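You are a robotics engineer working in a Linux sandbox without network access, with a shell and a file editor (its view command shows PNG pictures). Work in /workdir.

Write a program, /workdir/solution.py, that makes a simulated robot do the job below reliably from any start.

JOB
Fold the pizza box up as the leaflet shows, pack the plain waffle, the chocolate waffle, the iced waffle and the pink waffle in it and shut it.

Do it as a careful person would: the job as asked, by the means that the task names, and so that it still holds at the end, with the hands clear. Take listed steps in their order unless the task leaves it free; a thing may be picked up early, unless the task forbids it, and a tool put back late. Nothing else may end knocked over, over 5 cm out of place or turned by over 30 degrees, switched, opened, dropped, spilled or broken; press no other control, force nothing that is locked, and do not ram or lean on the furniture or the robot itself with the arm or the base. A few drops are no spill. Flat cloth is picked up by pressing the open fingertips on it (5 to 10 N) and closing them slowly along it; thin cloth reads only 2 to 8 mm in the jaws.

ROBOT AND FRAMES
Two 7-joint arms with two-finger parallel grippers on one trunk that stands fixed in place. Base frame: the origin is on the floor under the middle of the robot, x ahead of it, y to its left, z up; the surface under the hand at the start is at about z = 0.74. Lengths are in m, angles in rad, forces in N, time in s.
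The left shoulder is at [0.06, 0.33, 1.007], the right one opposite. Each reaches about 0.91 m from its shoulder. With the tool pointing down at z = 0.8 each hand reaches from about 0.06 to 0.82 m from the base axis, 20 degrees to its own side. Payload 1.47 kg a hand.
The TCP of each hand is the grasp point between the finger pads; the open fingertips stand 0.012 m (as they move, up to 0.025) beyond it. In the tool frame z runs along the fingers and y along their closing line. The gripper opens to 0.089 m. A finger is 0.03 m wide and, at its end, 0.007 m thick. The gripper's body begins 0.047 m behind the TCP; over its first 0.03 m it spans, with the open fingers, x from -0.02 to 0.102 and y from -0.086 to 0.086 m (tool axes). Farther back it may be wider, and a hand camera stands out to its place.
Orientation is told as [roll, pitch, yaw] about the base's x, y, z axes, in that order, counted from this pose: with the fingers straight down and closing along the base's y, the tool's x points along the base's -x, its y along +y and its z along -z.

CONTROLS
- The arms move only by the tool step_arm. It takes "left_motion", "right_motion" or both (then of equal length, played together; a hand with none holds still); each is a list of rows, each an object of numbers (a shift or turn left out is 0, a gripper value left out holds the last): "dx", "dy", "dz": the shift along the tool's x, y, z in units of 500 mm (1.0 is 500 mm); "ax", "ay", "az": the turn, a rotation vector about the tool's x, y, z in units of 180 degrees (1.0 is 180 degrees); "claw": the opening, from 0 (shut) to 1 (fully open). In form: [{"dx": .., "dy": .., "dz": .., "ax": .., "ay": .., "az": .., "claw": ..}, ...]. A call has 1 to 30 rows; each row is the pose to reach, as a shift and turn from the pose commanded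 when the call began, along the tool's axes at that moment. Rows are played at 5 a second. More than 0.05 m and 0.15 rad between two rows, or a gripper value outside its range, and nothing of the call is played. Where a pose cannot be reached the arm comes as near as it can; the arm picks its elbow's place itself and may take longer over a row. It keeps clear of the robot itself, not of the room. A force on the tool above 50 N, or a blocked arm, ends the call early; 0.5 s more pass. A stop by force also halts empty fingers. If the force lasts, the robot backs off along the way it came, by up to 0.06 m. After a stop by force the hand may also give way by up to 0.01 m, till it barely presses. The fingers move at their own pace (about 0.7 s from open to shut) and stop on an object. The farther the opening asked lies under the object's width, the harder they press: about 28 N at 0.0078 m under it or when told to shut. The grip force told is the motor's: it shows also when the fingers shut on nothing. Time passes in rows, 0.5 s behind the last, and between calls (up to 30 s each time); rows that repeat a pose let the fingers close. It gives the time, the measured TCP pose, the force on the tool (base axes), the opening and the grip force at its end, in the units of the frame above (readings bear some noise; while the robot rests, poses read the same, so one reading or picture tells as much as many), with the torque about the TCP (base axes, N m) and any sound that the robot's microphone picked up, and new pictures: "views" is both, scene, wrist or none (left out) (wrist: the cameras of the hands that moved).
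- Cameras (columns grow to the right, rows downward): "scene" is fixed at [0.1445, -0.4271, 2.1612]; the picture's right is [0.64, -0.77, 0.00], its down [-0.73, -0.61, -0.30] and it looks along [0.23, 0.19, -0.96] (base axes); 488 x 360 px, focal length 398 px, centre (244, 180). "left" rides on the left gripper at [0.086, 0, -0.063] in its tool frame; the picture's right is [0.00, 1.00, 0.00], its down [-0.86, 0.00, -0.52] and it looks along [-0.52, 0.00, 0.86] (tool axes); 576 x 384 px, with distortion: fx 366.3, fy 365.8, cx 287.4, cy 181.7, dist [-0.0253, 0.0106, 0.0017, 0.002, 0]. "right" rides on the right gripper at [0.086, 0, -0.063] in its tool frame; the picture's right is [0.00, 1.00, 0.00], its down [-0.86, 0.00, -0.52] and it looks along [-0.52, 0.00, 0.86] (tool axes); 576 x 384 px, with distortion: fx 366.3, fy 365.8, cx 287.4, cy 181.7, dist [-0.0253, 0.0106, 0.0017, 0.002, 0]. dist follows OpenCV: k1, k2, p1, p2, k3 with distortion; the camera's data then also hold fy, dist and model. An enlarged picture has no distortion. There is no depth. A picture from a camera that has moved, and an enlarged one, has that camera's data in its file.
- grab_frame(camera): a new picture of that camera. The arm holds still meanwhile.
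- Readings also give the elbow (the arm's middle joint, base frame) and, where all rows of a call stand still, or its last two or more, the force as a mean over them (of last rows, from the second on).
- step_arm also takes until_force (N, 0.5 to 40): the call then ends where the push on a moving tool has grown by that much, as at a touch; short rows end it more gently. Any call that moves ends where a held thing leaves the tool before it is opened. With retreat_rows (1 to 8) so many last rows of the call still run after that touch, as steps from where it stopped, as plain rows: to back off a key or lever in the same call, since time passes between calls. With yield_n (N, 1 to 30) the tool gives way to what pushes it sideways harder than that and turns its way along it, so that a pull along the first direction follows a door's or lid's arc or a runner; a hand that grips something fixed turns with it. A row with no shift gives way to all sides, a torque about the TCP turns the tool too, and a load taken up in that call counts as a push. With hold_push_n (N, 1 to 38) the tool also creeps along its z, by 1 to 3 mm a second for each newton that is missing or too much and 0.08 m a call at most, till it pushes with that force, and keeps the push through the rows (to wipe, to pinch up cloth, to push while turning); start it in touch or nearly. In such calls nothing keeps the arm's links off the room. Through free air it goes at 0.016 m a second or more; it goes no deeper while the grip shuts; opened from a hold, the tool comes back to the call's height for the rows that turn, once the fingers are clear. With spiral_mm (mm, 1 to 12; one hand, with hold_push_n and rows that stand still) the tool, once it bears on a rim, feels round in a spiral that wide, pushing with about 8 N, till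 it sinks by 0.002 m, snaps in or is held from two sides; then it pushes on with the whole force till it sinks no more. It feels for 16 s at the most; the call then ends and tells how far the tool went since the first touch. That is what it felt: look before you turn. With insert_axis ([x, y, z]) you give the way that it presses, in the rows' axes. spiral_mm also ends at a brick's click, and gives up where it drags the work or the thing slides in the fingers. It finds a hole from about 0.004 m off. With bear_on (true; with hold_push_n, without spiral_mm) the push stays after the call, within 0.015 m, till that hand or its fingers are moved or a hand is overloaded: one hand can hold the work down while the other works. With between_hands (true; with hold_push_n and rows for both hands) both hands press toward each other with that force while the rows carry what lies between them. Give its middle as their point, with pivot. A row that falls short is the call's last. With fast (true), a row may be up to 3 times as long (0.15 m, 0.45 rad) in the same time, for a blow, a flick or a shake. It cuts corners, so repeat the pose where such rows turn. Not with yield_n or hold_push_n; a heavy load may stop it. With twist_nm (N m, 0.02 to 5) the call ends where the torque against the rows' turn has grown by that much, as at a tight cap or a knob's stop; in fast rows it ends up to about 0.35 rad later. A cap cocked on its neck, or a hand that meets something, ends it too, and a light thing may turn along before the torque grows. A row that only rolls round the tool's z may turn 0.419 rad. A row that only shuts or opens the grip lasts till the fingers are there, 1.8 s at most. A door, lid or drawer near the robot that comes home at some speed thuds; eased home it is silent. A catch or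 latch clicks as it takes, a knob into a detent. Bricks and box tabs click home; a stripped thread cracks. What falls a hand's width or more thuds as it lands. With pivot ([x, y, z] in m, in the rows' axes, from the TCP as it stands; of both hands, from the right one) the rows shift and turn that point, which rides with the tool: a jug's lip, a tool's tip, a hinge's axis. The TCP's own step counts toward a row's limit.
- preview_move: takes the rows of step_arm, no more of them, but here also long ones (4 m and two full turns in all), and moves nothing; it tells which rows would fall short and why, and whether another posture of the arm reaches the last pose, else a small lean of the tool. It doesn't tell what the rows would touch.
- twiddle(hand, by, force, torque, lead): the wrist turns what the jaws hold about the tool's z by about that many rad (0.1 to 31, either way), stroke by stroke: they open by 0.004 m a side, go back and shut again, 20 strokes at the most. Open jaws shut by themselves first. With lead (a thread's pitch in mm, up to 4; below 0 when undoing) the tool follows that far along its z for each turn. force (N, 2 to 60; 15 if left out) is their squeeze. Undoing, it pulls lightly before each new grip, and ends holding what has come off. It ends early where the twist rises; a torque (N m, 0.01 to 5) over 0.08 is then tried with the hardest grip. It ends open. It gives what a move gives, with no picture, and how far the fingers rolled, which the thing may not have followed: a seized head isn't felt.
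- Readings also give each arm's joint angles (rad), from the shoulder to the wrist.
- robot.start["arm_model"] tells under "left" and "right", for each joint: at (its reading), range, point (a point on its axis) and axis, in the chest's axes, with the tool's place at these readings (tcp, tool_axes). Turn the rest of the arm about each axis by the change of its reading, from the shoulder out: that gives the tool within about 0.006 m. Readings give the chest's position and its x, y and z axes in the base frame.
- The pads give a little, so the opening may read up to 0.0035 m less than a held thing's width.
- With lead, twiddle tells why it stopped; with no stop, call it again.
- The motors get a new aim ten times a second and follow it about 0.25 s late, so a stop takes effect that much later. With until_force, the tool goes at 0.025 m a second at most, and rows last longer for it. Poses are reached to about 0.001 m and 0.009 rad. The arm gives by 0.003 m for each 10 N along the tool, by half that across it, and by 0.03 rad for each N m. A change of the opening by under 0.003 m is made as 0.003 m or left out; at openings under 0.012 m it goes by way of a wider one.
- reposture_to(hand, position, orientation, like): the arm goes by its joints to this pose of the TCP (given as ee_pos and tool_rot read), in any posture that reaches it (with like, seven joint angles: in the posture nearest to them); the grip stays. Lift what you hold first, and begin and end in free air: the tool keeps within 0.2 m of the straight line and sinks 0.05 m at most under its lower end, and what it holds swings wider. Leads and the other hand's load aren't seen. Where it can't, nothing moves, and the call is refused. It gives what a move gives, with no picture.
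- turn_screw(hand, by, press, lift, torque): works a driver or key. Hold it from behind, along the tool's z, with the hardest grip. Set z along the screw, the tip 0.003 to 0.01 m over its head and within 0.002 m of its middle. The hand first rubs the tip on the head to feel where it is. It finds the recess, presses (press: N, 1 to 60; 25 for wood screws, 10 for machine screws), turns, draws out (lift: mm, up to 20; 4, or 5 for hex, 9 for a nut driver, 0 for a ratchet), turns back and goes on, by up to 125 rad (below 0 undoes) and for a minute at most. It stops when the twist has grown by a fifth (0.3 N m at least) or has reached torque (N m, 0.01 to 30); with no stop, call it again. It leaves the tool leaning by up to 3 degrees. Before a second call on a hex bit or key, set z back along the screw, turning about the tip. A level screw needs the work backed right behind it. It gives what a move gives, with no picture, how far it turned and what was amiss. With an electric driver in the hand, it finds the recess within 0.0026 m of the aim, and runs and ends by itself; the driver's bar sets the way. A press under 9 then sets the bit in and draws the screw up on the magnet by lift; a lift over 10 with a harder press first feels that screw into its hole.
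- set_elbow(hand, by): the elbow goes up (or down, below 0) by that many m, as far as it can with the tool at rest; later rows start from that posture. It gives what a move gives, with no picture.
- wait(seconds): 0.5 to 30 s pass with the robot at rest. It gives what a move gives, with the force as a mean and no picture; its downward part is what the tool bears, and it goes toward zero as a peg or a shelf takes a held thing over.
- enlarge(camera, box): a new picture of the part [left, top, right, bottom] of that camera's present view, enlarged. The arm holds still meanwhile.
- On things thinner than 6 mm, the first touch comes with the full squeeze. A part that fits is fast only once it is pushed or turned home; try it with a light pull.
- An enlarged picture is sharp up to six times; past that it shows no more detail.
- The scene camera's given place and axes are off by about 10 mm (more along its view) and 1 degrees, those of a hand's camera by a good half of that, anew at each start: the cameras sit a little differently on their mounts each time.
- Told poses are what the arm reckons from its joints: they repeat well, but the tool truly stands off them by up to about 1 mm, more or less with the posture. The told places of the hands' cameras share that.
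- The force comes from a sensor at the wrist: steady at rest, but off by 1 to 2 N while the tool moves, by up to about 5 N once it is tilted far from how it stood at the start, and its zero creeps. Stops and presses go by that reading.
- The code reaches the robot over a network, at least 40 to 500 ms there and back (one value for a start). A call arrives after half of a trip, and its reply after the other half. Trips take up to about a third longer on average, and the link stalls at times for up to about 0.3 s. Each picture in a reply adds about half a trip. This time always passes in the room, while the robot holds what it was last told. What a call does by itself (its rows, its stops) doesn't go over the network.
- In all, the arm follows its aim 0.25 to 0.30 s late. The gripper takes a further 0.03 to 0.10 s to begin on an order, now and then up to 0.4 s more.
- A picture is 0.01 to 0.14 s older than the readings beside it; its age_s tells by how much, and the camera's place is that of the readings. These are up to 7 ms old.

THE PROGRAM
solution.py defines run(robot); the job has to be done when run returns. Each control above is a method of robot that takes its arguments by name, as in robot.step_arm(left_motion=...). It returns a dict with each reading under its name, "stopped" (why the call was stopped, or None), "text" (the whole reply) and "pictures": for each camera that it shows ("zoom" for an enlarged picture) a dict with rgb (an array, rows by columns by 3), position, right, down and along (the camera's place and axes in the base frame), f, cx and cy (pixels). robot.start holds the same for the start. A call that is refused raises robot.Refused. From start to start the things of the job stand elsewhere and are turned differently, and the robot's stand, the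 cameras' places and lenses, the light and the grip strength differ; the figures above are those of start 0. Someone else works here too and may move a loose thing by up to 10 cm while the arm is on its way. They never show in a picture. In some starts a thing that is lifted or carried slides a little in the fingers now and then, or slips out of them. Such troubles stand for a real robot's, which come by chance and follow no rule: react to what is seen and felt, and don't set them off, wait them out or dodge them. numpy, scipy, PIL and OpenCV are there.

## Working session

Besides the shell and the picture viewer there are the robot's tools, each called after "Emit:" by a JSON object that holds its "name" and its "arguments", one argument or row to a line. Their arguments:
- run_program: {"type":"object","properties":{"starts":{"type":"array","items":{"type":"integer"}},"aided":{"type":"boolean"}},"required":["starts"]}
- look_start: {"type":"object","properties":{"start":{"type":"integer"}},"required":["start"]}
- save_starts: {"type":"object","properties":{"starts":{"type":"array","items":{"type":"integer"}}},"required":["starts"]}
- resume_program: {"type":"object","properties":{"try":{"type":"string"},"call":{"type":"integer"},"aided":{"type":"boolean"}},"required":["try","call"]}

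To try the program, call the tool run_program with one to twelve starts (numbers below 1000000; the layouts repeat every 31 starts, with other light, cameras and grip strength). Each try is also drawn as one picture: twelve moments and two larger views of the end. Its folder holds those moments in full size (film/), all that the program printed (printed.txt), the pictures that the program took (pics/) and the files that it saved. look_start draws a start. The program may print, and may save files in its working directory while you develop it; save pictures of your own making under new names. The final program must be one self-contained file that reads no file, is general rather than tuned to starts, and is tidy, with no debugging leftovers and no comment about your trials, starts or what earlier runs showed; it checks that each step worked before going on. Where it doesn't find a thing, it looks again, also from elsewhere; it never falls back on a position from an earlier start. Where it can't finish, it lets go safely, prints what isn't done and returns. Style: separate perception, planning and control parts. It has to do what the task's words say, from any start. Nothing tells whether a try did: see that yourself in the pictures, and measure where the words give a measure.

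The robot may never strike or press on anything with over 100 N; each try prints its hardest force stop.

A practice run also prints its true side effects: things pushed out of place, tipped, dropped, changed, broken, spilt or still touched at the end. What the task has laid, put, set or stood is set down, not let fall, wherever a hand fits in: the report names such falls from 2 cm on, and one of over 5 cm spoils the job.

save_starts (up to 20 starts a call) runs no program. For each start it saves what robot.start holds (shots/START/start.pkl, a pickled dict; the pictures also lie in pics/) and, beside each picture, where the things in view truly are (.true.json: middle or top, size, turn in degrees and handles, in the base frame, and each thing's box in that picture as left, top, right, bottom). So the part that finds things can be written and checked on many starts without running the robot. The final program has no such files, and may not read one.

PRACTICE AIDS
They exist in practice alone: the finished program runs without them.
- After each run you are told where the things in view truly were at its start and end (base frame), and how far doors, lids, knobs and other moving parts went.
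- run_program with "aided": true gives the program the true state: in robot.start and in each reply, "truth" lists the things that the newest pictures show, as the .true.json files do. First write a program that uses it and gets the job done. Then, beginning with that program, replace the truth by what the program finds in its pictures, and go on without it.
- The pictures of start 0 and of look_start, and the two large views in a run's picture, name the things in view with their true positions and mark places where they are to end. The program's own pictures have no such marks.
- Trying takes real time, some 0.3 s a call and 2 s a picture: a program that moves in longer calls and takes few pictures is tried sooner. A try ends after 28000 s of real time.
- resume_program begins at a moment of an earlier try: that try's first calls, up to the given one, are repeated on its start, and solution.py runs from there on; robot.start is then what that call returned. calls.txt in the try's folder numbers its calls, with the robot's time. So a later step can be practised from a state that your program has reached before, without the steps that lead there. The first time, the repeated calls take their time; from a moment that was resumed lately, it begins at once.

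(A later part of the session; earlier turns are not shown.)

View /workdir/tmp/shut122.png

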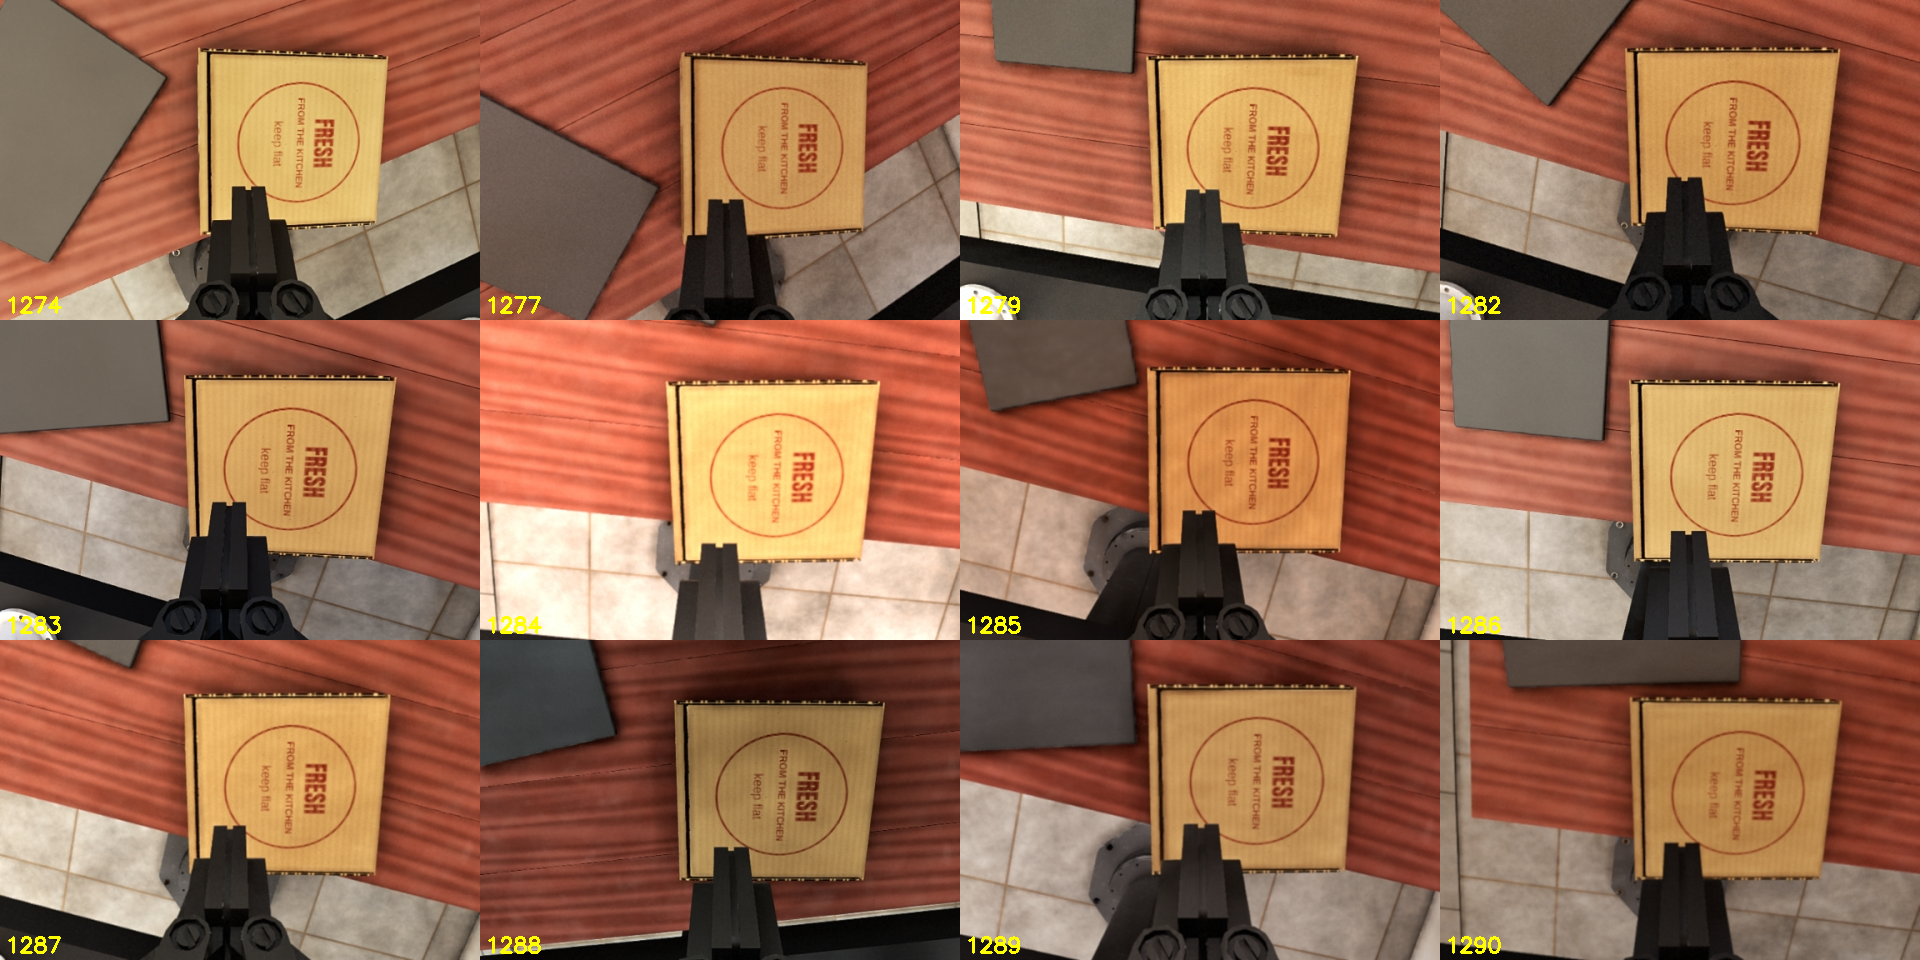

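View /workdir/tmp/ends122.png

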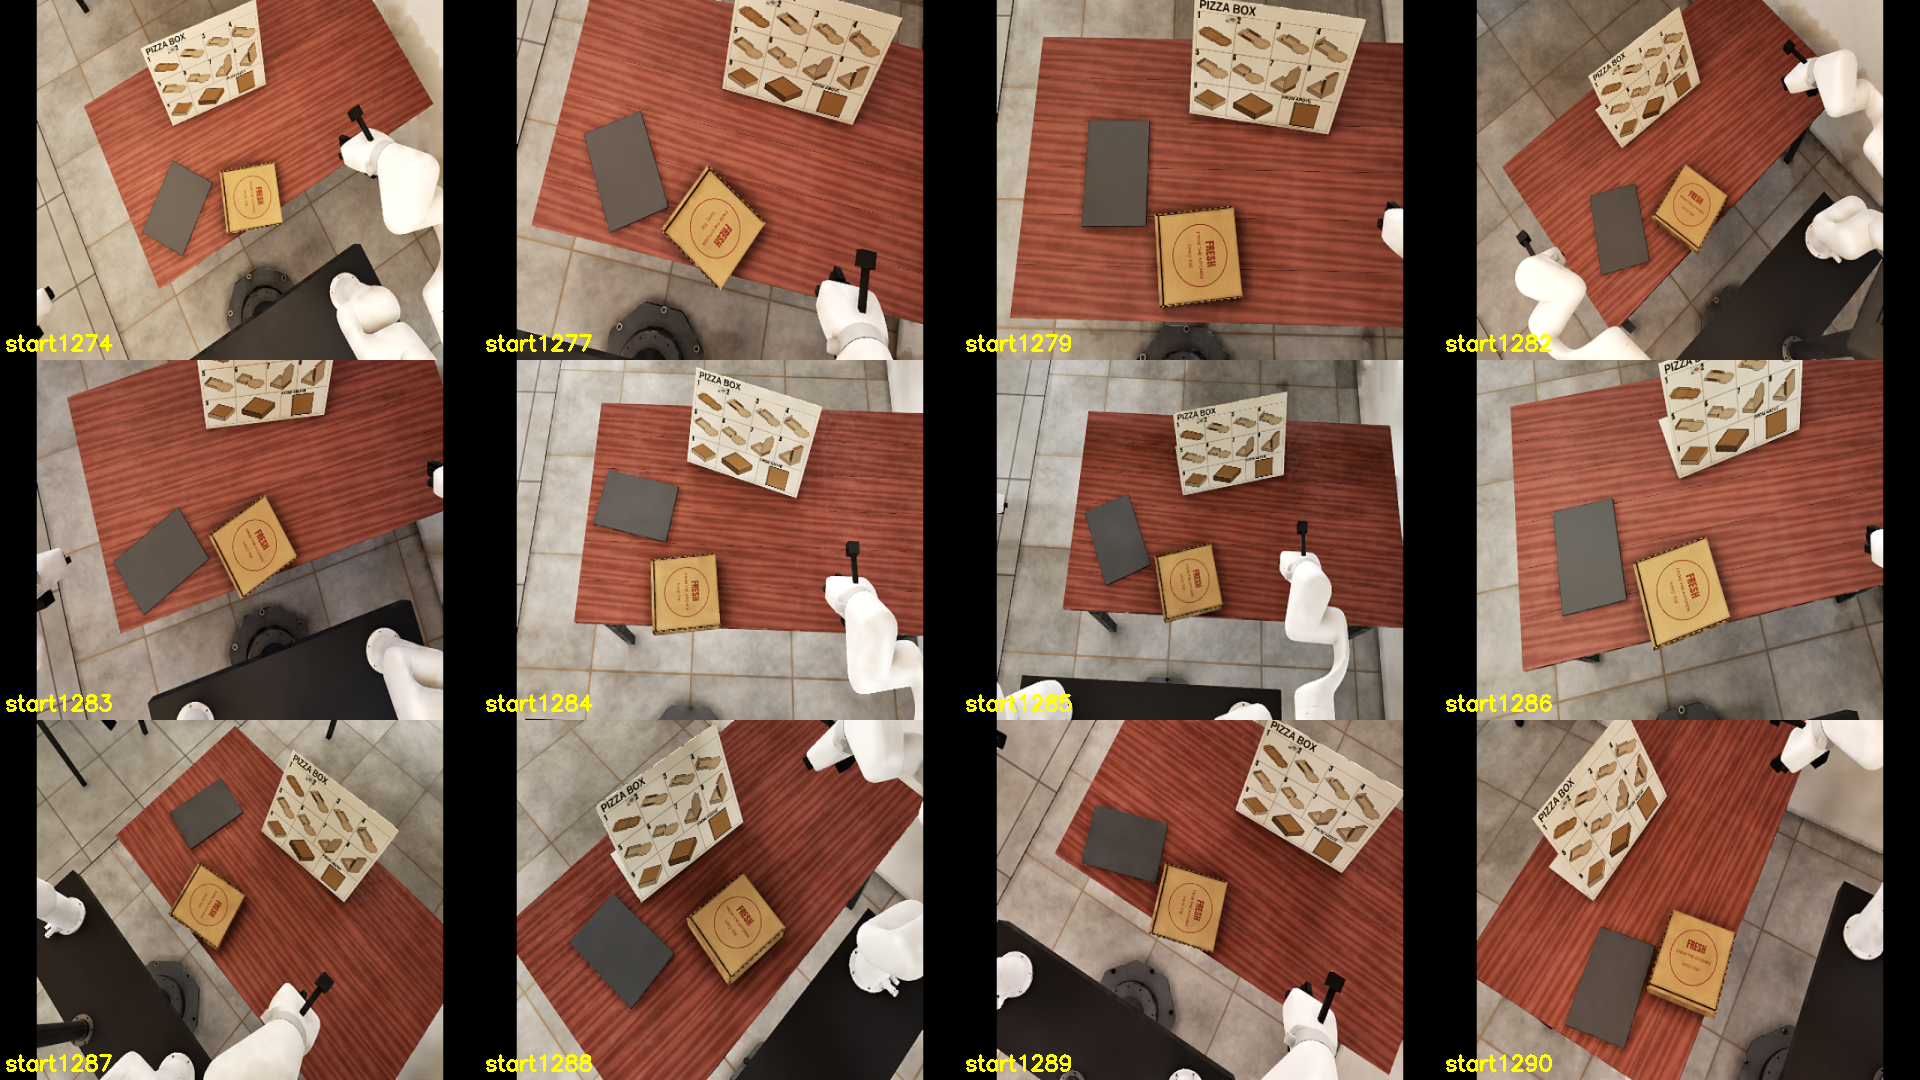

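Emit:
{"name": "run_program", "arguments": {
  "starts": [1291,1292,1294,1295,1297,1300,1301,1303,1329,1311,1307,1302],
  "aided": false
}}

```text
start 1291: the program ran to its end; ended at 1009 s after 419 calls; force stops 0; side effects: none; picture: runs/123_start1291/film.png
truly, at the start (base frame, m): pizza box middle [0.45, -0.22, 0.741], turned -178.0 degrees; plain waffle middle [0.689, 0.23, 0.757], turned 129.0 degrees; pizza box inside top [0.45, -0.221, 0.743], turned -178.0 degrees; chocolate waffle middle [0.741, 0.159, 0.757], turned 124.0 degrees; iced waffle middle [0.588, 0.156, 0.757], turned 122.0 degrees; pink waffle middle [0.64, 0.085, 0.757], turned 128.0 degrees; pizza box front wall middle [0.444, -0.089, 0.741], turned to -0.0 degrees (shut 90.0, open 0.0); pizza box wall top middle [0.443, -0.062, 0.741], turned to 0.0 degrees (shut 90.0, open 0.0); pizza box inner wall middle [0.442, -0.035, 0.741], turned to 0.0 degrees (shut 90.0, open 0.0); pizza box right front ear middle [0.318, -0.093, 0.741], turned to -0.0 degrees (shut 90.0, open 0.0); pizza box right side middle [0.324, -0.225, 0.741], turned to 0.0 degrees (shut 90.0, open 0.0); pizza box left front ear middle [0.569, -0.082, 0.741], turned to -0.0 degrees (shut 90.0, open 0.0); pizza box left side middle [0.575, -0.214, 0.741], turned to 0.0 degrees (shut 90.0, open 0.0); pizza box back wall middle [0.455, -0.35, 0.741], turned to -0.0 degrees (shut 90.0, open 0.0); waffle board middle [0.665, 0.157, 0.744], turned 126.0 degrees; pizza box right back ear middle [0.33, -0.355, 0.741], turned to 0.0 degrees (shut 90.0, open 0.0)
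truly, at the end (base frame, m): pizza box middle [0.401, 0.001, 0.741], turned -180.0 degrees; pizza box inside top [0.401, 0.0, 0.743], turned -180.0 degrees
truly, parts that move: pizza box front wall turns from 90 (shut) to 0 (open) degrees: -0 at the start, -0 to 90.8 on the way, 89.4 at the end; pizza box wall top turns from 90 (shut) to 0 (open) degrees: 0 at the start, 0 to 96.8 on the way, 90.3 at the end; pizza box inner wall turns from 90 (shut) to 0 (open) degrees: 0 at the start, 0 to 108.4 on the way, 88.8 at the end; pizza box right front ear turns from 90 (shut) to 0 (open) degrees: -0 at the start, -78.9 to 168.8 on the way, 89.6 at the end; pizza box right side turns from 90 (shut) to 0 (open) degrees: 0 at the start, 0 to 161.5 on the way, 90.2 at the end; pizza box left front ear turns from 90 (shut) to 0 (open) degrees: -0 at the start, -78.9 to 163.4 on the way, 89.6 at the end; pizza box left side turns from 90 (shut) to 0 (open) degrees: 0 at the start, 0 to 161.2 on the way, 89.9 at the end; pizza box back wall turns from 90 (shut) to 0 (open) degrees: -0 at the start, -0.1 to 90.5 on the way, 87.4 at the end
done: the box is folded, packed and shut

start 1292: the program ran to its end; ended at 826 s after 377 calls; force stops 0; side effects: none; picture: runs/123_start1292/film.png
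truly, at the start (base frame, m): pizza box middle [0.503, -0.113, 0.741], turned 180.0 degrees; plain waffle middle [0.554, 0.261, 0.757], turned 6.0 degrees; pizza box inside top [0.503, -0.115, 0.743], turned 180.0 degrees; chocolate waffle middle [0.466, 0.256, 0.757], turned 1.0 degrees; iced waffle middle [0.547, 0.386, 0.757], turned -1.0 degrees; pink waffle middle [0.459, 0.381, 0.757], turned 5.0 degrees; pizza box front wall middle [0.503, 0.018, 0.741], turned to -0.0 degrees (shut 90.0, open 0.0); pizza box wall top middle [0.503, 0.045, 0.741], turned to 0.0 degrees (shut 90.0, open 0.0); pizza box inner wall middle [0.503, 0.072, 0.741], turned to 0.0 degrees (shut 90.0, open 0.0); pizza box left front ear middle [0.629, 0.02, 0.741], turned to -0.0 degrees (shut 90.0, open 0.0); pizza box right front ear middle [0.378, 0.02, 0.741], turned to -0.0 degrees (shut 90.0, open 0.0); pizza box left side middle [0.629, -0.113, 0.741], turned to 0.0 degrees (shut 90.0, open 0.0); pizza box right side middle [0.378, -0.113, 0.741], turned to 0.0 degrees (shut 90.0, open 0.0); waffle board middle [0.506, 0.321, 0.744], turned 3.0 degrees; pizza box back wall middle [0.503, -0.244, 0.741], turned to -0.0 degrees (shut 90.0, open 0.0); pizza box left back ear middle [0.629, -0.243, 0.741], turned to 0.0 degrees (shut 90.0, open 0.0)
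truly, at the end (base frame, m): pizza box middle [0.514, 0.004, 0.741], turned -173.0 degrees; pizza box inside top [0.515, 0.002, 0.743], turned -173.0 degrees; waffle board middle [0.506, 0.321, 0.744], turned 3.0 degrees
truly, parts that move: pizza box front wall turns from 90 (shut) to 0 (open) degrees: -0 at the start, -0 to 90.9 on the way, 89.4 at the end; pizza box wall top turns from 90 (shut) to 0 (open) degrees: 0 at the start, 0 to 96.8 on the way, 90.8 at the end; pizza box inner wall turns from 90 (shut) to 0 (open) degrees: 0 at the start, 0 to 108.8 on the way, 88.4 at the end; pizza box left front ear turns from 90 (shut) to 0 (open) degrees: -0 at the start, -78.9 to 165.6 on the way, 89.6 at the end; pizza box right front ear turns from 90 (shut) to 0 (open) degrees: -0 at the start, -78.9 to 165.6 on the way, 89.6 at the end; pizza box left side turns from 90 (shut) to 0 (open) degrees: 0 at the start, 0 to 161.3 on the way, 89.8 at the end; pizza box right side turns from 90 (shut) to 0 (open) degrees: 0 at the start, 0 to 161.5 on the way, 90.3 at the end; pizza box back wall turns from 90 (shut) to 0 (open) degrees: -0 at the start, -0 to 90.5 on the way, 87.4 at the end
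done: the box is folded, packed and shut

start 1294: the program ran to its end; ended at 961 s after 386 calls; force stops 0; side effects: none; picture: runs/123_start1294/film.png
truly, at the start (base frame, m): pizza box middle [0.487, -0.165, 0.741], turned -158.0 degrees; plain waffle middle [0.454, 0.318, 0.757], turned 179.0 degrees; pizza box inside top [0.487, -0.166, 0.743], turned -158.0 degrees; chocolate waffle middle [0.541, 0.312, 0.757], turned 174.0 degrees; iced waffle middle [0.445, 0.193, 0.757], turned 172.0 degrees; pink waffle middle [0.532, 0.187, 0.757], turned 178.0 degrees; waffle board middle [0.493, 0.252, 0.744], turned 176.0 degrees; pizza box front wall middle [0.438, -0.043, 0.741], turned to -0.0 degrees (shut 90.0, open 0.0); pizza box wall top middle [0.428, -0.018, 0.741], turned to 0.0 degrees (shut 90.0, open 0.0); pizza box inner wall middle [0.418, 0.007, 0.741], turned to 0.0 degrees (shut 90.0, open 0.0); pizza box right front ear middle [0.321, -0.088, 0.741], turned to -0.0 degrees (shut 90.0, open 0.0); pizza box left front ear middle [0.554, 0.005, 0.741], turned to -0.0 degrees (shut 90.0, open 0.0); pizza box right side middle [0.37, -0.211, 0.741], turned to 0.0 degrees (shut 90.0, open 0.0); pizza box left side middle [0.603, -0.118, 0.741], turned to 0.0 degrees (shut 90.0, open 0.0); pizza box back wall middle [0.535, -0.286, 0.741], turned to -0.0 degrees (shut 90.0, open 0.0); pizza box right back ear middle [0.418, -0.332, 0.741], turned to 0.0 degrees (shut 90.0, open 0.0)
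truly, at the end (base frame, m): pizza box inside top [0.42, -0.12, 0.743], turned -166.0 degrees; pizza box back wall middle [0.446, -0.223, 0.766], turned to 87.4 degrees (shut 90.0, open 0.0); waffle board middle [0.493, 0.252, 0.744], turned 176.0 degrees; pizza box lid middle [0.421, -0.125, 0.789], turned to 92.6 degrees (shut 90.0, open 0.0)
truly, parts that move: pizza box front wall turns from 90 (shut) to 0 (open) degrees: -0 at the start, -0 to 90.7 on the way, 89.4 at the end; pizza box wall top turns from 90 (shut) to 0 (open) degrees: 0 at the start, 0 to 96.7 on the way, 90.8 at the end; pizza box inner wall turns from 90 (shut) to 0 (open) degrees: 0 at the start, 0 to 107.7 on the way, 88.3 at the end; pizza box right front ear turns from 90 (shut) to 0 (open) degrees: -0 at the start, -78.6 to 163.1 on the way, 89.6 at the end; pizza box left front ear turns from 90 (shut) to 0 (open) degrees: -0 at the start, -78.9 to 168.4 on the way, 89.6 at the end; pizza box right side turns from 90 (shut) to 0 (open) degrees: 0 at the start, 0 to 161.1 on the way, 90.1 at the end; pizza box left side turns from 90 (shut) to 0 (open) degrees: 0 at the start, 0 to 161.4 on the way, 89.9 at the end; pizza box back wall turns from 90 (shut) to 0 (open) degrees: -0 at the start, -0 to 90.5 on the way, 87.4 at the end
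done: the box is folded, packed and shut

start 1295: the program ran to its end; ended at 925 s after 377 calls; force stops 0; side effects: none; picture: runs/123_start1295/film.png
truly, at the start (base frame, m): pizza box middle [0.559, -0.046, 0.741], turned -176.0 degrees; plain waffle middle [0.659, 0.358, 0.757], turned 87.0 degrees; pizza box inside top [0.56, -0.048, 0.743], turned -176.0 degrees; chocolate waffle middle [0.651, 0.271, 0.757], turned 82.0 degrees; iced waffle middle [0.535, 0.371, 0.757], turned 80.0 degrees; pink waffle middle [0.526, 0.283, 0.757], turned 86.0 degrees; pizza box right side middle [0.434, -0.054, 0.741], turned to 0.0 degrees (shut 90.0, open 0.0); pizza box front wall middle [0.551, 0.084, 0.741], turned to -0.0 degrees (shut 90.0, open 0.0); pizza box right front ear middle [0.426, 0.078, 0.741], turned to -0.0 degrees (shut 90.0, open 0.0); pizza box wall top middle [0.55, 0.112, 0.741], turned to 0.0 degrees (shut 90.0, open 0.0); pizza box right back ear middle [0.442, -0.184, 0.741], turned to 0.0 degrees (shut 90.0, open 0.0); pizza box back wall middle [0.567, -0.177, 0.741], turned to -0.0 degrees (shut 90.0, open 0.0); pizza box inner wall middle [0.548, 0.139, 0.741], turned to 0.0 degrees (shut 90.0, open 0.0); pizza box left side middle [0.685, -0.038, 0.741], turned to 0.0 degrees (shut 90.0, open 0.0); pizza box left front ear middle [0.677, 0.094, 0.741], turned to -0.0 degrees (shut 90.0, open 0.0); pizza box left back ear middle [0.693, -0.168, 0.741], turned to 0.0 degrees (shut 90.0, open 0.0)
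truly, at the end (base frame, m): pizza box middle [0.45, 0.083, 0.741], turned -166.0 degrees; pizza box inside top [0.451, 0.082, 0.743], turned -166.0 degrees; waffle board middle [0.593, 0.321, 0.744], turned 84.0 degrees; pizza box wall top middle [0.425, 0.184, 0.789], turned to 91.1 degrees (shut 90.0, open 0.0)
truly, parts that move: pizza box right side turns from 90 (shut) to 0 (open) degrees: 0 at the start, 0 to 161.1 on the way, 90.1 at the end; pizza box front wall turns from 90 (shut) to 0 (open) degrees: -0 at the start, -0 to 90.9 on the way, 89.4 at the end; pizza box right front ear turns from 90 (shut) to 0 (open) degrees: -0 at the start, -78.7 to 166 on the way, 89.6 at the end; pizza box wall top turns from 90 (shut) to 0 (open) degrees: 0 at the start, 0 to 96.7 on the way, 91.1 at the end; pizza box right back ear turns from 90 (shut) to 0 (open) degrees: 0 at the start, -78.6 to 170 on the way, 89.4 at the end; pizza box back wall turns from 90 (shut) to 0 (open) degrees: -0 at the start, -0 to 90.5 on the way, 87.4 at the end; pizza box inner wall turns from 90 (shut) to 0 (open) degrees: 0 at the start, 0 to 107.6 on the way, 88 at the end; pizza box left side turns from 90 (shut) to 0 (open) degrees: 0 at the start, 0 to 161.3 on the way, 89.9 at the end
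done: the box is folded, packed and shut

start 1297: the program ran to its end; ended at 1017 s after 457 calls; force stops 0; side effects: none; picture: runs/123_start1297/film.png
truly, at the start (base frame, m): pizza box middle [0.523, -0.247, 0.741], turned -164.0 degrees; plain waffle middle [0.533, 0.082, 0.757], turned -10.0 degrees; pizza box inside top [0.524, -0.248, 0.743], turned -164.0 degrees; chocolate waffle middle [0.447, 0.101, 0.757], turned -15.0 degrees; iced waffle middle [0.56, 0.204, 0.757], turned -17.0 degrees; pink waffle middle [0.475, 0.223, 0.757], turned -11.0 degrees; pizza box front wall middle [0.488, -0.121, 0.741], turned to -0.0 degrees (shut 90.0, open 0.0); pizza box wall top middle [0.481, -0.094, 0.741], turned to 0.0 degrees (shut 90.0, open 0.0); pizza box right front ear middle [0.367, -0.153, 0.741], turned to -0.0 degrees (shut 90.0, open 0.0); pizza box inner wall middle [0.474, -0.068, 0.741], turned to 0.0 degrees (shut 90.0, open 0.0); pizza box right side middle [0.402, -0.28, 0.741], turned to 0.0 degrees (shut 90.0, open 0.0); waffle board middle [0.504, 0.152, 0.744], turned -13.0 degrees; pizza box left front ear middle [0.609, -0.086, 0.741], turned to -0.0 degrees (shut 90.0, open 0.0); pizza box left side middle [0.644, -0.213, 0.741], turned to 0.0 degrees (shut 90.0, open 0.0); pizza box back wall middle [0.558, -0.373, 0.741], turned to -0.0 degrees (shut 90.0, open 0.0); pizza box right back ear middle [0.437, -0.406, 0.741], turned to 0.0 degrees (shut 90.0, open 0.0)
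truly, at the end (base frame, m): pizza box inside top [0.456, -0.16, 0.743], turned 173.0 degrees; pizza box back wall middle [0.444, -0.265, 0.766], turned to 87.5 degrees (shut 90.0, open 0.0); pizza box lid middle [0.455, -0.165, 0.786], turned to 94.3 degrees (shut 90.0, open 0.0); pizza box left lid wing middle [0.549, -0.173, 0.767], turned to 97.9 degrees (shut 90.0, open 0.0); pizza box left side middle [0.557, -0.17, 0.766], turned to 90.0 degrees (shut 90.0, open 0.0); pizza box right lid wing middle [0.361, -0.152, 0.767], turned to 95.8 degrees (shut 90.0, open 0.0)
truly, parts that move: pizza box front wall turns from 90 (shut) to 0 (open) degrees: -0 at the start, -0 to 91 on the way, 89.4 at the end; pizza box wall top turns from 90 (shut) to 0 (open) degrees: 0 at the start, 0 to 97.3 on the way, 90.7 at the end; pizza box right front ear turns from 90 (shut) to 0 (open) degrees: -0 at the start, -78.5 to 161.7 on the way, 89.6 at the end; pizza box inner wall turns from 90 (shut) to 0 (open) degrees: 0 at the start, 0 to 108.4 on the way, 88.5 at the end; pizza box right side turns from 90 (shut) to 0 (open) degrees: 0 at the start, 0 to 161.1 on the way, 89.8 at the end; pizza box left front ear turns from 90 (shut) to 0 (open) degrees: -0 at the start, -78.9 to 165.2 on the way, 89.6 at the end; pizza box left side turns from 90 (shut) to 0 (open) degrees: 0 at the start, 0 to 161.3 on the way, 90 at the end; pizza box back wall turns from 90 (shut) to 0 (open) degrees: -0 at the start, -0.1 to 90.5 on the way, 87.5 at the end
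trying again: the iced waffle isn't in the fingers
done: the box is folded, packed and shut

start 1300: the program ran to its end; ended at 980 s after 433 calls; force stops 0; side effects: none; picture: runs/123_start1300/film.png
truly, at the start (base frame, m): pizza box middle [0.593, -0.23, 0.741], turned 168.0 degrees; plain waffle middle [0.807, 0.191, 0.757], turned 92.0 degrees; pizza box inside top [0.593, -0.231, 0.743], turned 168.0 degrees; chocolate waffle middle [0.805, 0.103, 0.757], turned 87.0 degrees; iced waffle middle [0.682, 0.194, 0.757], turned 85.0 degrees; pink waffle middle [0.68, 0.106, 0.757], turned 91.0 degrees; pizza box right side middle [0.47, -0.203, 0.741], turned to 0.0 degrees (shut 90.0, open 0.0); pizza box right front ear middle [0.499, -0.074, 0.741], turned to -0.0 degrees (shut 90.0, open 0.0); pizza box right back ear middle [0.443, -0.33, 0.741], turned to 0.0 degrees (shut 90.0, open 0.0); waffle board middle [0.744, 0.149, 0.744], turned 89.0 degrees; pizza box front wall middle [0.621, -0.102, 0.741], turned to -0.0 degrees (shut 90.0, open 0.0); pizza box wall top middle [0.627, -0.075, 0.741], turned to 0.0 degrees (shut 90.0, open 0.0); pizza box inner wall middle [0.632, -0.049, 0.741], turned to 0.0 degrees (shut 90.0, open 0.0); pizza box back wall middle [0.565, -0.358, 0.741], turned to -0.0 degrees (shut 90.0, open 0.0); pizza box left side middle [0.716, -0.256, 0.741], turned to 0.0 degrees (shut 90.0, open 0.0); pizza box left front ear middle [0.744, -0.127, 0.741], turned to -0.0 degrees (shut 90.0, open 0.0)
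truly, at the end (base frame, m): pizza box middle [0.536, -0.077, 0.741], turned -180.0 degrees; pizza box inside top [0.536, -0.079, 0.743], turned -180.0 degrees; pizza box back wall middle [0.536, -0.185, 0.766], turned to 87.5 degrees (shut 90.0, open 0.0)
truly, parts that move: pizza box right side turns from 90 (shut) to 0 (open) degrees: 0 at the start, 0 to 161.2 on the way, 89.9 at the end; pizza box right front ear turns from 90 (shut) to 0 (open) degrees: -0 at the start, -78.9 to 164.7 on the way, 89.6 at the end; pizza box right back ear turns from 90 (shut) to 0 (open) degrees: 0 at the start, -78.9 to 170.4 on the way, 89.4 at the end; pizza box front wall turns from 90 (shut) to 0 (open) degrees: -0 at the start, -0 to 90.8 on the way, 89.4 at the end; pizza box wall top turns from 90 (shut) to 0 (open) degrees: 0 at the start, 0 to 96.6 on the way, 90.9 at the end; pizza box inner wall turns from 90 (shut) to 0 (open) degrees: 0 at the start, 0 to 108.3 on the way, 88.3 at the end; pizza box back wall turns from 90 (shut) to 0 (open) degrees: -0 at the start, -0.1 to 90.5 on the way, 87.5 at the end; pizza box left side turns from 90 (shut) to 0 (open) degrees: 0 at the start, 0 to 161.3 on the way, 89.8 at the end
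trying again: the plain waffle isn't in the fingers
trying again: a finger met something beside the plain waffle
done: the box is folded, packed and shut

start 1301: the program ran to its end; ended at 974 s after 413 calls; force stops 0; side effects: none; picture: runs/123_start1301/film.png
truly, at the start (base frame, m): pizza box middle [0.46, -0.209, 0.741], turned -179.0 degrees; plain waffle middle [0.736, 0.215, 0.757], turned 87.0 degrees; pizza box inside top [0.46, -0.211, 0.743], turned -179.0 degrees; chocolate waffle middle [0.726, 0.127, 0.757], turned 82.0 degrees; iced waffle middle [0.611, 0.228, 0.757], turned 80.0 degrees; pink waffle middle [0.602, 0.141, 0.757], turned 86.0 degrees; waffle board middle [0.669, 0.178, 0.744], turned 84.0 degrees; pizza box right side middle [0.334, -0.212, 0.741], turned to 0.0 degrees (shut 90.0, open 0.0); pizza box front wall middle [0.457, -0.078, 0.741], turned to -0.0 degrees (shut 90.0, open 0.0); pizza box inner wall middle [0.456, -0.024, 0.741], turned to 0.0 degrees (shut 90.0, open 0.0); pizza box right front ear middle [0.331, -0.079, 0.741], turned to -0.0 degrees (shut 90.0, open 0.0); pizza box wall top middle [0.456, -0.051, 0.741], turned to 0.0 degrees (shut 90.0, open 0.0); pizza box back wall middle [0.462, -0.34, 0.741], turned to -0.0 degrees (shut 90.0, open 0.0); pizza box left side middle [0.585, -0.207, 0.741], turned to 0.0 degrees (shut 90.0, open 0.0); pizza box right back ear middle [0.337, -0.342, 0.741], turned to 0.0 degrees (shut 90.0, open 0.0); pizza box left front ear middle [0.582, -0.074, 0.741], turned to -0.0 degrees (shut 90.0, open 0.0)
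truly, at the end (base frame, m): pizza box middle [0.416, -0.038, 0.741], turned -173.0 degrees; pizza box inside top [0.416, -0.04, 0.743], turned -173.0 degrees; pizza box back wall middle [0.429, -0.145, 0.766], turned to 87.4 degrees (shut 90.0, open 0.0)
truly, parts that move: pizza box right side turns from 90 (shut) to 0 (open) degrees: 0 at the start, 0 to 161.5 on the way, 90.2 at the end; pizza box front wall turns from 90 (shut) to 0 (open) degrees: -0 at the start, -0 to 90.9 on the way, 89.4 at the end; pizza box inner wall turns from 90 (shut) to 0 (open) degrees: 0 at the start, 0 to 107.9 on the way, 88.2 at the end; pizza box right front ear turns from 90 (shut) to 0 (open) degrees: -0 at the start, -78.9 to 165.2 on the way, 89.6 at the end; pizza box wall top turns from 90 (shut) to 0 (open) degrees: 0 at the start, 0 to 96.8 on the way, 91 at the end; pizza box back wall turns from 90 (shut) to 0 (open) degrees: -0 at the start, -0 to 90.5 on the way, 87.4 at the end; pizza box left side turns from 90 (shut) to 0 (open) degrees: 0 at the start, 0 to 161.3 on the way, 89.8 at the end; pizza box right back ear turns from 90 (shut) to 0 (open) degrees: 0 at the start, -78.9 to 171.8 on the way, 89.4 at the end
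trying again: the pink waffle isn't in the fingers
done: the box is folded, packed and shut

start 1303: the program ran to its end; ended at 1142 s after 483 calls; force stops 0; side effects: none; picture: runs/123_start1303/film.png
truly, at the start (base frame, m): pizza box middle [0.472, -0.236, 0.741], turned -166.0 degrees; plain waffle middle [0.605, 0.126, 0.757], turned 36.0 degrees; pizza box inside top [0.472, -0.237, 0.743], turned -166.0 degrees; chocolate waffle middle [0.531, 0.078, 0.757], turned 31.0 degrees; iced waffle middle [0.537, 0.23, 0.757], turned 29.0 degrees; pink waffle middle [0.463, 0.182, 0.757], turned 35.0 degrees; waffle board middle [0.534, 0.154, 0.744], turned 33.0 degrees; pizza box front wall middle [0.441, -0.108, 0.741], turned to -0.0 degrees (shut 90.0, open 0.0); pizza box wall top middle [0.434, -0.082, 0.741], turned to 0.0 degrees (shut 90.0, open 0.0); pizza box inner wall middle [0.428, -0.056, 0.741], turned to 0.0 degrees (shut 90.0, open 0.0); pizza box right front ear middle [0.318, -0.137, 0.741], turned to -0.0 degrees (shut 90.0, open 0.0); pizza box right side middle [0.35, -0.265, 0.741], turned to 0.0 degrees (shut 90.0, open 0.0); pizza box left front ear middle [0.562, -0.077, 0.741], turned to -0.0 degrees (shut 90.0, open 0.0); pizza box left side middle [0.594, -0.206, 0.741], turned to 0.0 degrees (shut 90.0, open 0.0); pizza box back wall middle [0.503, -0.363, 0.741], turned to -0.0 degrees (shut 90.0, open 0.0); pizza box right back ear middle [0.381, -0.392, 0.741], turned to 0.0 degrees (shut 90.0, open 0.0)
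truly, at the end (base frame, m): pizza box inside top [0.386, -0.117, 0.743], turned -173.0 degrees; pizza box back wall middle [0.4, -0.222, 0.766], turned to 87.4 degrees (shut 90.0, open 0.0); pizza box leaflet middle [0.783, -0.3, 0.873], turned -79.0 degrees; pizza box lid middle [0.387, -0.123, 0.788], turned to 93.1 degrees (shut 90.0, open 0.0)
truly, parts that move: pizza box front wall turns from 90 (shut) to 0 (open) degrees: -0 at the start, -0 to 90.9 on the way, 89.4 at the end; pizza box wall top turns from 90 (shut) to 0 (open) degrees: 0 at the start, 0 to 96.8 on the way, 91.4 at the end; pizza box inner wall turns from 90 (shut) to 0 (open) degrees: 0 at the start, 0 to 107.8 on the way, 87.8 at the end; pizza box right front ear turns from 90 (shut) to 0 (open) degrees: -0 at the start, -78.8 to 164.4 on the way, 89.6 at the end; pizza box right side turns from 90 (shut) to 0 (open) degrees: 0 at the start, 0 to 161.2 on the way, 89.8 at the end; pizza box left front ear turns from 90 (shut) to 0 (open) degrees: -0 at the start, -78.9 to 167.9 on the way, 89.6 at the end; pizza box left side turns from 90 (shut) to 0 (open) degrees: 0 at the start, 0 to 161.4 on the way, 90.3 at the end; pizza box back wall turns from 90 (shut) to 0 (open) degrees: -0 at the start, -0 to 90.5 on the way, 87.4 at the end
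trying again: a move was stopped in row 15 (left hand): the arm was blocked; the commanded pose is now the measured one
trying again: a move was stopped in row 15 (left hand): the arm was blocked; the commanded pose is now the measured one
done: the box is folded, packed and shut

start 1329: the program ran to its end; ended at 949 s after 426 calls; force stops 0; side effects: none; picture: runs/123_start1329/film.png
truly, at the start (base frame, m): pizza box middle [0.426, -0.229, 0.741], turned -173.0 degrees; plain waffle middle [0.554, 0.193, 0.757], turned 113.0 degrees; pizza box inside top [0.426, -0.231, 0.743], turned -173.0 degrees; chocolate waffle middle [0.585, 0.111, 0.757], turned 108.0 degrees; iced waffle middle [0.437, 0.15, 0.757], turned 106.0 degrees; pink waffle middle [0.467, 0.067, 0.757], turned 112.0 degrees; pizza box left side middle [0.551, -0.215, 0.741], turned to 0.0 degrees (shut 90.0, open 0.0); pizza box left back ear middle [0.565, -0.344, 0.741], turned to 0.0 degrees (shut 90.0, open 0.0); pizza box left front ear middle [0.535, -0.083, 0.741], turned to -0.0 degrees (shut 90.0, open 0.0); pizza box leaflet middle [0.793, -0.348, 0.873], turned -80.0 degrees; pizza box back wall middle [0.441, -0.359, 0.741], turned to -0.0 degrees (shut 90.0, open 0.0); pizza box front wall middle [0.411, -0.099, 0.741], turned to -0.0 degrees (shut 90.0, open 0.0); waffle board middle [0.511, 0.13, 0.744], turned 110.0 degrees; pizza box wall top middle [0.408, -0.072, 0.741], turned to 0.0 degrees (shut 90.0, open 0.0); pizza box inner wall middle [0.405, -0.045, 0.741], turned to 0.0 degrees (shut 90.0, open 0.0); pizza box left lid wing middle [0.57, -0.474, 0.741], turned to 0.0 degrees (shut 90.0, open 0.0)
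truly, at the end (base frame, m): pizza box inside top [0.401, -0.159, 0.743], turned -166.0 degrees; pizza box back wall middle [0.427, -0.261, 0.766], turned to 87.5 degrees (shut 90.0, open 0.0); pizza box lid middle [0.402, -0.164, 0.787], turned to 93.7 degrees (shut 90.0, open 0.0); pizza box leaflet middle [0.793, -0.348, 0.873], turned -80.0 degrees; pizza box right lid wing middle [0.309, -0.184, 0.768], turned to 95.9 degrees (shut 90.0, open 0.0); pizza box left lid wing middle [0.493, -0.138, 0.768], turned to 97.6 degrees (shut 90.0, open 0.0); pizza box right side middle [0.302, -0.182, 0.766], turned to 89.5 degrees (shut 90.0, open 0.0); pizza box left side middle [0.499, -0.132, 0.766], turned to 90.2 degrees (shut 90.0, open 0.0)
truly, parts that move: pizza box left side turns from 90 (shut) to 0 (open) degrees: 0 at the start, 0 to 161.2 on the way, 90.2 at the end; pizza box left back ear turns from 90 (shut) to 0 (open) degrees: 0 at the start, -78.8 to 172 on the way, 89.4 at the end; pizza box left front ear turns from 90 (shut) to 0 (open) degrees: -0 at the start, -78.9 to 167.2 on the way, 89.6 at the end; pizza box back wall turns from 90 (shut) to 0 (open) degrees: -0 at the start, -0 to 90.5 on the way, 87.5 at the end; pizza box front wall turns from 90 (shut) to 0 (open) degrees: -0 at the start, -0 to 91.2 on the way, 89.4 at the end; pizza box wall top turns from 90 (shut) to 0 (open) degrees: 0 at the start, 0 to 96.5 on the way, 90.1 at the end; pizza box inner wall turns from 90 (shut) to 0 (open) degrees: 0 at the start, 0 to 108.4 on the way, 89 at the end; pizza box left lid wing turns from 90 (shut) to 0 (open) degrees: 0 at the start, 0 to 172 on the way, 97.6 at the end
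done: the box is folded, packed and shut

start 1311: the program ran to its end; ended at 1108 s after 488 calls; force stops 0; side effects: none; picture: runs/123_start1311/film.png
truly, at the start (base frame, m): pizza box middle [0.61, -0.249, 0.741], turned -175.0 degrees; plain waffle middle [0.855, 0.036, 0.757], turned -14.0 degrees; pizza box inside top [0.61, -0.251, 0.743], turned -175.0 degrees; chocolate waffle middle [0.771, 0.062, 0.757], turned -19.0 degrees; iced waffle middle [0.892, 0.156, 0.757], turned -21.0 degrees; pink waffle middle [0.808, 0.182, 0.757], turned -15.0 degrees; pizza box right side middle [0.484, -0.26, 0.741], turned to 0.0 degrees (shut 90.0, open 0.0); pizza box right front ear middle [0.473, -0.128, 0.741], turned to -0.0 degrees (shut 90.0, open 0.0); pizza box right back ear middle [0.496, -0.39, 0.741], turned to 0.0 degrees (shut 90.0, open 0.0); pizza box inner wall middle [0.594, -0.065, 0.741], turned to 0.0 degrees (shut 90.0, open 0.0); pizza box front wall middle [0.598, -0.119, 0.741], turned to -0.0 degrees (shut 90.0, open 0.0); pizza box wall top middle [0.596, -0.092, 0.741], turned to 0.0 degrees (shut 90.0, open 0.0); pizza box back wall middle [0.621, -0.38, 0.741], turned to -0.0 degrees (shut 90.0, open 0.0); pizza box right lid wing middle [0.516, -0.518, 0.741], turned to 0.0 degrees (shut 90.0, open 0.0); pizza box left side middle [0.735, -0.239, 0.741], turned to 0.0 degrees (shut 90.0, open 0.0); pizza box left front ear middle [0.723, -0.107, 0.741], turned to -0.0 degrees (shut 90.0, open 0.0)
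truly, at the end (base frame, m): pizza box middle [0.536, -0.019, 0.741], turned -180.0 degrees; pizza box inside top [0.536, -0.021, 0.743], turned -180.0 degrees
truly, parts that move: pizza box right side turns from 90 (shut) to 0 (open) degrees: 0 at the start, 0 to 161.4 on the way, 89.8 at the end; pizza box right front ear turns from 90 (shut) to 0 (open) degrees: -0 at the start, -78.9 to 163.7 on the way, 89.6 at the end; pizza box right back ear turns from 90 (shut) to 0 (open) degrees: 0 at the start, -78.9 to 168.5 on the way, 89.4 at the end; pizza box inner wall turns from 90 (shut) to 0 (open) degrees: 0 at the start, 0 to 108.1 on the way, 89.1 at the end; pizza box front wall turns from 90 (shut) to 0 (open) degrees: -0 at the start, -0 to 90.8 on the way, 89.4 at the end; pizza box wall top turns from 90 (shut) to 0 (open) degrees: 0 at the start, 0 to 96.5 on the way, 90.1 at the end; pizza box back wall turns from 90 (shut) to 0 (open) degrees: -0 at the start, -0 to 90.5 on the way, 87.4 at the end; pizza box right lid wing turns from 90 (shut) to 0 (open) degrees: 0 at the start, 0 to 172 on the way, 95.4 at the end
trying again: a finger met something beside the iced waffle
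trying again: the pink waffle isn't held by its middle
done: the box is folded, packed and shut

start 1307: the program ran to its end; ended at 1044 s after 435 calls; force stops 0; side effects: none; picture: runs/123_start1307/film.png
truly, at the start (base frame, m): pizza box middle [0.61, -0.138, 0.741], turned 175.0 degrees; plain waffle middle [0.86, 0.246, 0.757], turned 26.0 degrees; pizza box inside top [0.609, -0.14, 0.743], turned 175.0 degrees; chocolate waffle middle [0.779, 0.211, 0.757], turned 21.0 degrees; iced waffle middle [0.81, 0.361, 0.757], turned 19.0 degrees; pink waffle middle [0.73, 0.326, 0.757], turned 25.0 degrees; pizza box right side middle [0.484, -0.127, 0.741], turned to 0.0 degrees (shut 90.0, open 0.0); pizza box right front ear middle [0.496, 0.005, 0.741], turned to -0.0 degrees (shut 90.0, open 0.0); pizza box right back ear middle [0.473, -0.257, 0.741], turned to 0.0 degrees (shut 90.0, open 0.0); pizza box front wall middle [0.621, -0.008, 0.741], turned to -0.0 degrees (shut 90.0, open 0.0); pizza box wall top middle [0.624, 0.019, 0.741], turned to 0.0 degrees (shut 90.0, open 0.0); pizza box inner wall middle [0.626, 0.046, 0.741], turned to 0.0 degrees (shut 90.0, open 0.0); pizza box back wall middle [0.598, -0.268, 0.741], turned to -0.0 degrees (shut 90.0, open 0.0); pizza box left side middle [0.735, -0.149, 0.741], turned to 0.0 degrees (shut 90.0, open 0.0); pizza box left front ear middle [0.746, -0.017, 0.741], turned to -0.0 degrees (shut 90.0, open 0.0); pizza box right lid wing middle [0.471, -0.386, 0.741], turned to 0.0 degrees (shut 90.0, open 0.0)
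truly, at the end (base frame, m): pizza box middle [0.555, -0.015, 0.741], turned -179.0 degrees; pizza box inside top [0.555, -0.016, 0.743], turned -179.0 degrees
truly, parts that move: pizza box right side turns from 90 (shut) to 0 (open) degrees: 0 at the start, 0 to 161.2 on the way, 89.8 at the end; pizza box right front ear turns from 90 (shut) to 0 (open) degrees: -0 at the start, -78.9 to 163.4 on the way, 89.6 at the end; pizza box right back ear turns from 90 (shut) to 0 (open) degrees: 0 at the start, -78.9 to 169.5 on the way, 89.4 at the end; pizza box front wall turns from 90 (shut) to 0 (open) degrees: -0 at the start, -0 to 91 on the way, 89.4 at the end; pizza box wall top turns from 90 (shut) to 0 (open) degrees: 0 at the start, 0 to 96.8 on the way, 90.9 at the end; pizza box inner wall turns from 90 (shut) to 0 (open) degrees: 0 at the start, 0 to 108.2 on the way, 88.2 at the end; pizza box back wall turns from 90 (shut) to 0 (open) degrees: -0 at the start, -0.1 to 90.5 on the way, 87.4 at the end; pizza box left side turns from 90 (shut) to 0 (open) degrees: 0 at the start, 0 to 161.4 on the way, 89.9 at the end
trying again: a finger met something beside the plain waffle
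done: the box is folded, packed and shut

start 1302: the program ran to its end; ended at 1086 s after 453 calls; force stops 0; side effects: none; picture: runs/123_start1302/film.png
truly, at the start (base frame, m): pizza box middle [0.458, -0.267, 0.741], turned 155.0 degrees; plain waffle middle [0.629, 0.235, 0.757], turned 160.0 degrees; pizza box inside top [0.458, -0.268, 0.743], turned 155.0 degrees; chocolate waffle middle [0.71, 0.2, 0.757], turned 155.0 degrees; iced waffle middle [0.58, 0.12, 0.757], turned 153.0 degrees; pink waffle middle [0.661, 0.085, 0.757], turned 159.0 degrees; pizza box right front ear middle [0.4, -0.094, 0.741], turned to -0.0 degrees (shut 90.0, open 0.0); pizza box right side middle [0.344, -0.214, 0.741], turned to 0.0 degrees (shut 90.0, open 0.0); pizza box front wall middle [0.513, -0.148, 0.741], turned to -0.0 degrees (shut 90.0, open 0.0); pizza box wall top middle [0.525, -0.123, 0.741], turned to 0.0 degrees (shut 90.0, open 0.0); pizza box inner wall middle [0.536, -0.099, 0.741], turned to 0.0 degrees (shut 90.0, open 0.0); pizza box right back ear middle [0.29, -0.332, 0.741], turned to 0.0 degrees (shut 90.0, open 0.0); waffle board middle [0.645, 0.16, 0.744], turned 157.0 degrees; pizza box left front ear middle [0.628, -0.2, 0.741], turned to -0.0 degrees (shut 90.0, open 0.0); pizza box back wall middle [0.403, -0.385, 0.741], turned to -0.0 degrees (shut 90.0, open 0.0); pizza box left side middle [0.572, -0.32, 0.741], turned to 0.0 degrees (shut 90.0, open 0.0)
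truly, at the end (base frame, m): pizza box inside top [0.399, -0.08, 0.743], turned -173.0 degrees; pizza box back wall middle [0.413, -0.185, 0.766], turned to 87.4 degrees (shut 90.0, open 0.0); pizza box left back ear middle [0.486, -0.171, 0.766], turned to 89.4 degrees (shut 90.0, open 0.0)
truly, parts that move: pizza box right front ear turns from 90 (shut) to 0 (open) degrees: -0 at the start, -78.9 to 167.3 on the way, 89.6 at the end; pizza box right side turns from 90 (shut) to 0 (open) degrees: 0 at the start, 0 to 161.9 on the way, 90.3 at the end; pizza box front wall turns from 90 (shut) to 0 (open) degrees: -0 at the start, -0 to 90.8 on the way, 89.4 at the end; pizza box wall top turns from 90 (shut) to 0 (open) degrees: 0 at the start, 0 to 96.6 on the way, 91.3 at the end; pizza box inner wall turns from 90 (shut) to 0 (open) degrees: 0 at the start, 0 to 107.6 on the way, 87.9 at the end; pizza box right back ear turns from 90 (shut) to 0 (open) degrees: 0 at the start, -78.9 to 170.1 on the way, 89.4 at the end; pizza box left front ear turns from 90 (shut) to 0 (open) degrees: -0 at the start, -78.9 to 164.6 on the way, 89.6 at the end; pizza box back wall turns from 90 (shut) to 0 (open) degrees: -0 at the start, -0.2 to 90.5 on the way, 87.4 at the end
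trying again: the chocolate waffle isn't in the fingers
trying again: the chocolate waffle isn't in the fingers
done: the box is folded, packed and shut
```

```bash
cd /workdir && wc solution.py && python3 -m pyflakes solution.py 2>&1 | head; grep -n -i -E "open\(|pickle|truth|imwrite|\.save|np\.load|start [0-9]|trial|debug|TODO" solution.py | head -20; grep -n -E "^(# ?[-=]{3,}|class |# [A-Z]+)" solution.py | head -60
```

```text
  2250  13412 112214 solution.py
python3.13: No module named pyflakes
683:    def trial(middle, slope, turns, reach):
693:        trials = (trial(middle + UP * height, slope, turns, reach) for height in heights for slope in slopes)
694:        return max(trials, key=lambda found: found[0])
20:# ======================================================================== geometry
32:class Trouble(Exception):
36:class Shortfall(Trouble):
87:class Way:
122:class Frame:
165:class Tilt:
187:# =========================================================================== model
189:# The blank, as it lies flat: creases and cut edges.
199:# A waffle has three by five pockets; a topping leaves one end row bare. Its frame has u across it and v along it.
207:class Panel:
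292:# ====================================================================== perception
295:class Calibration:
301:class View:
390:class Grid:
461:class Rim:
518:class Sighting:
591:class Waffle:
738:class Room:
794:# ======================================================================== planning
898:class Stroke:
914:class Step:
944:class Hinged:
1253:# Each stage lists the forms in which it can be done, the best first. Either side may be the first to go up.
1270:# Holds for sliding the box. One hand pressed on the flat blank shifts it, and it takes two to turn it;
1282:class Stands:
1311:class Arranger:
1406:class Carry:
1414:class Packer:
1501:# ========================================================================= control
1503:class Chain:
1570:class Arms:
1752:# ============================================================================= job
1754:class Job:
```

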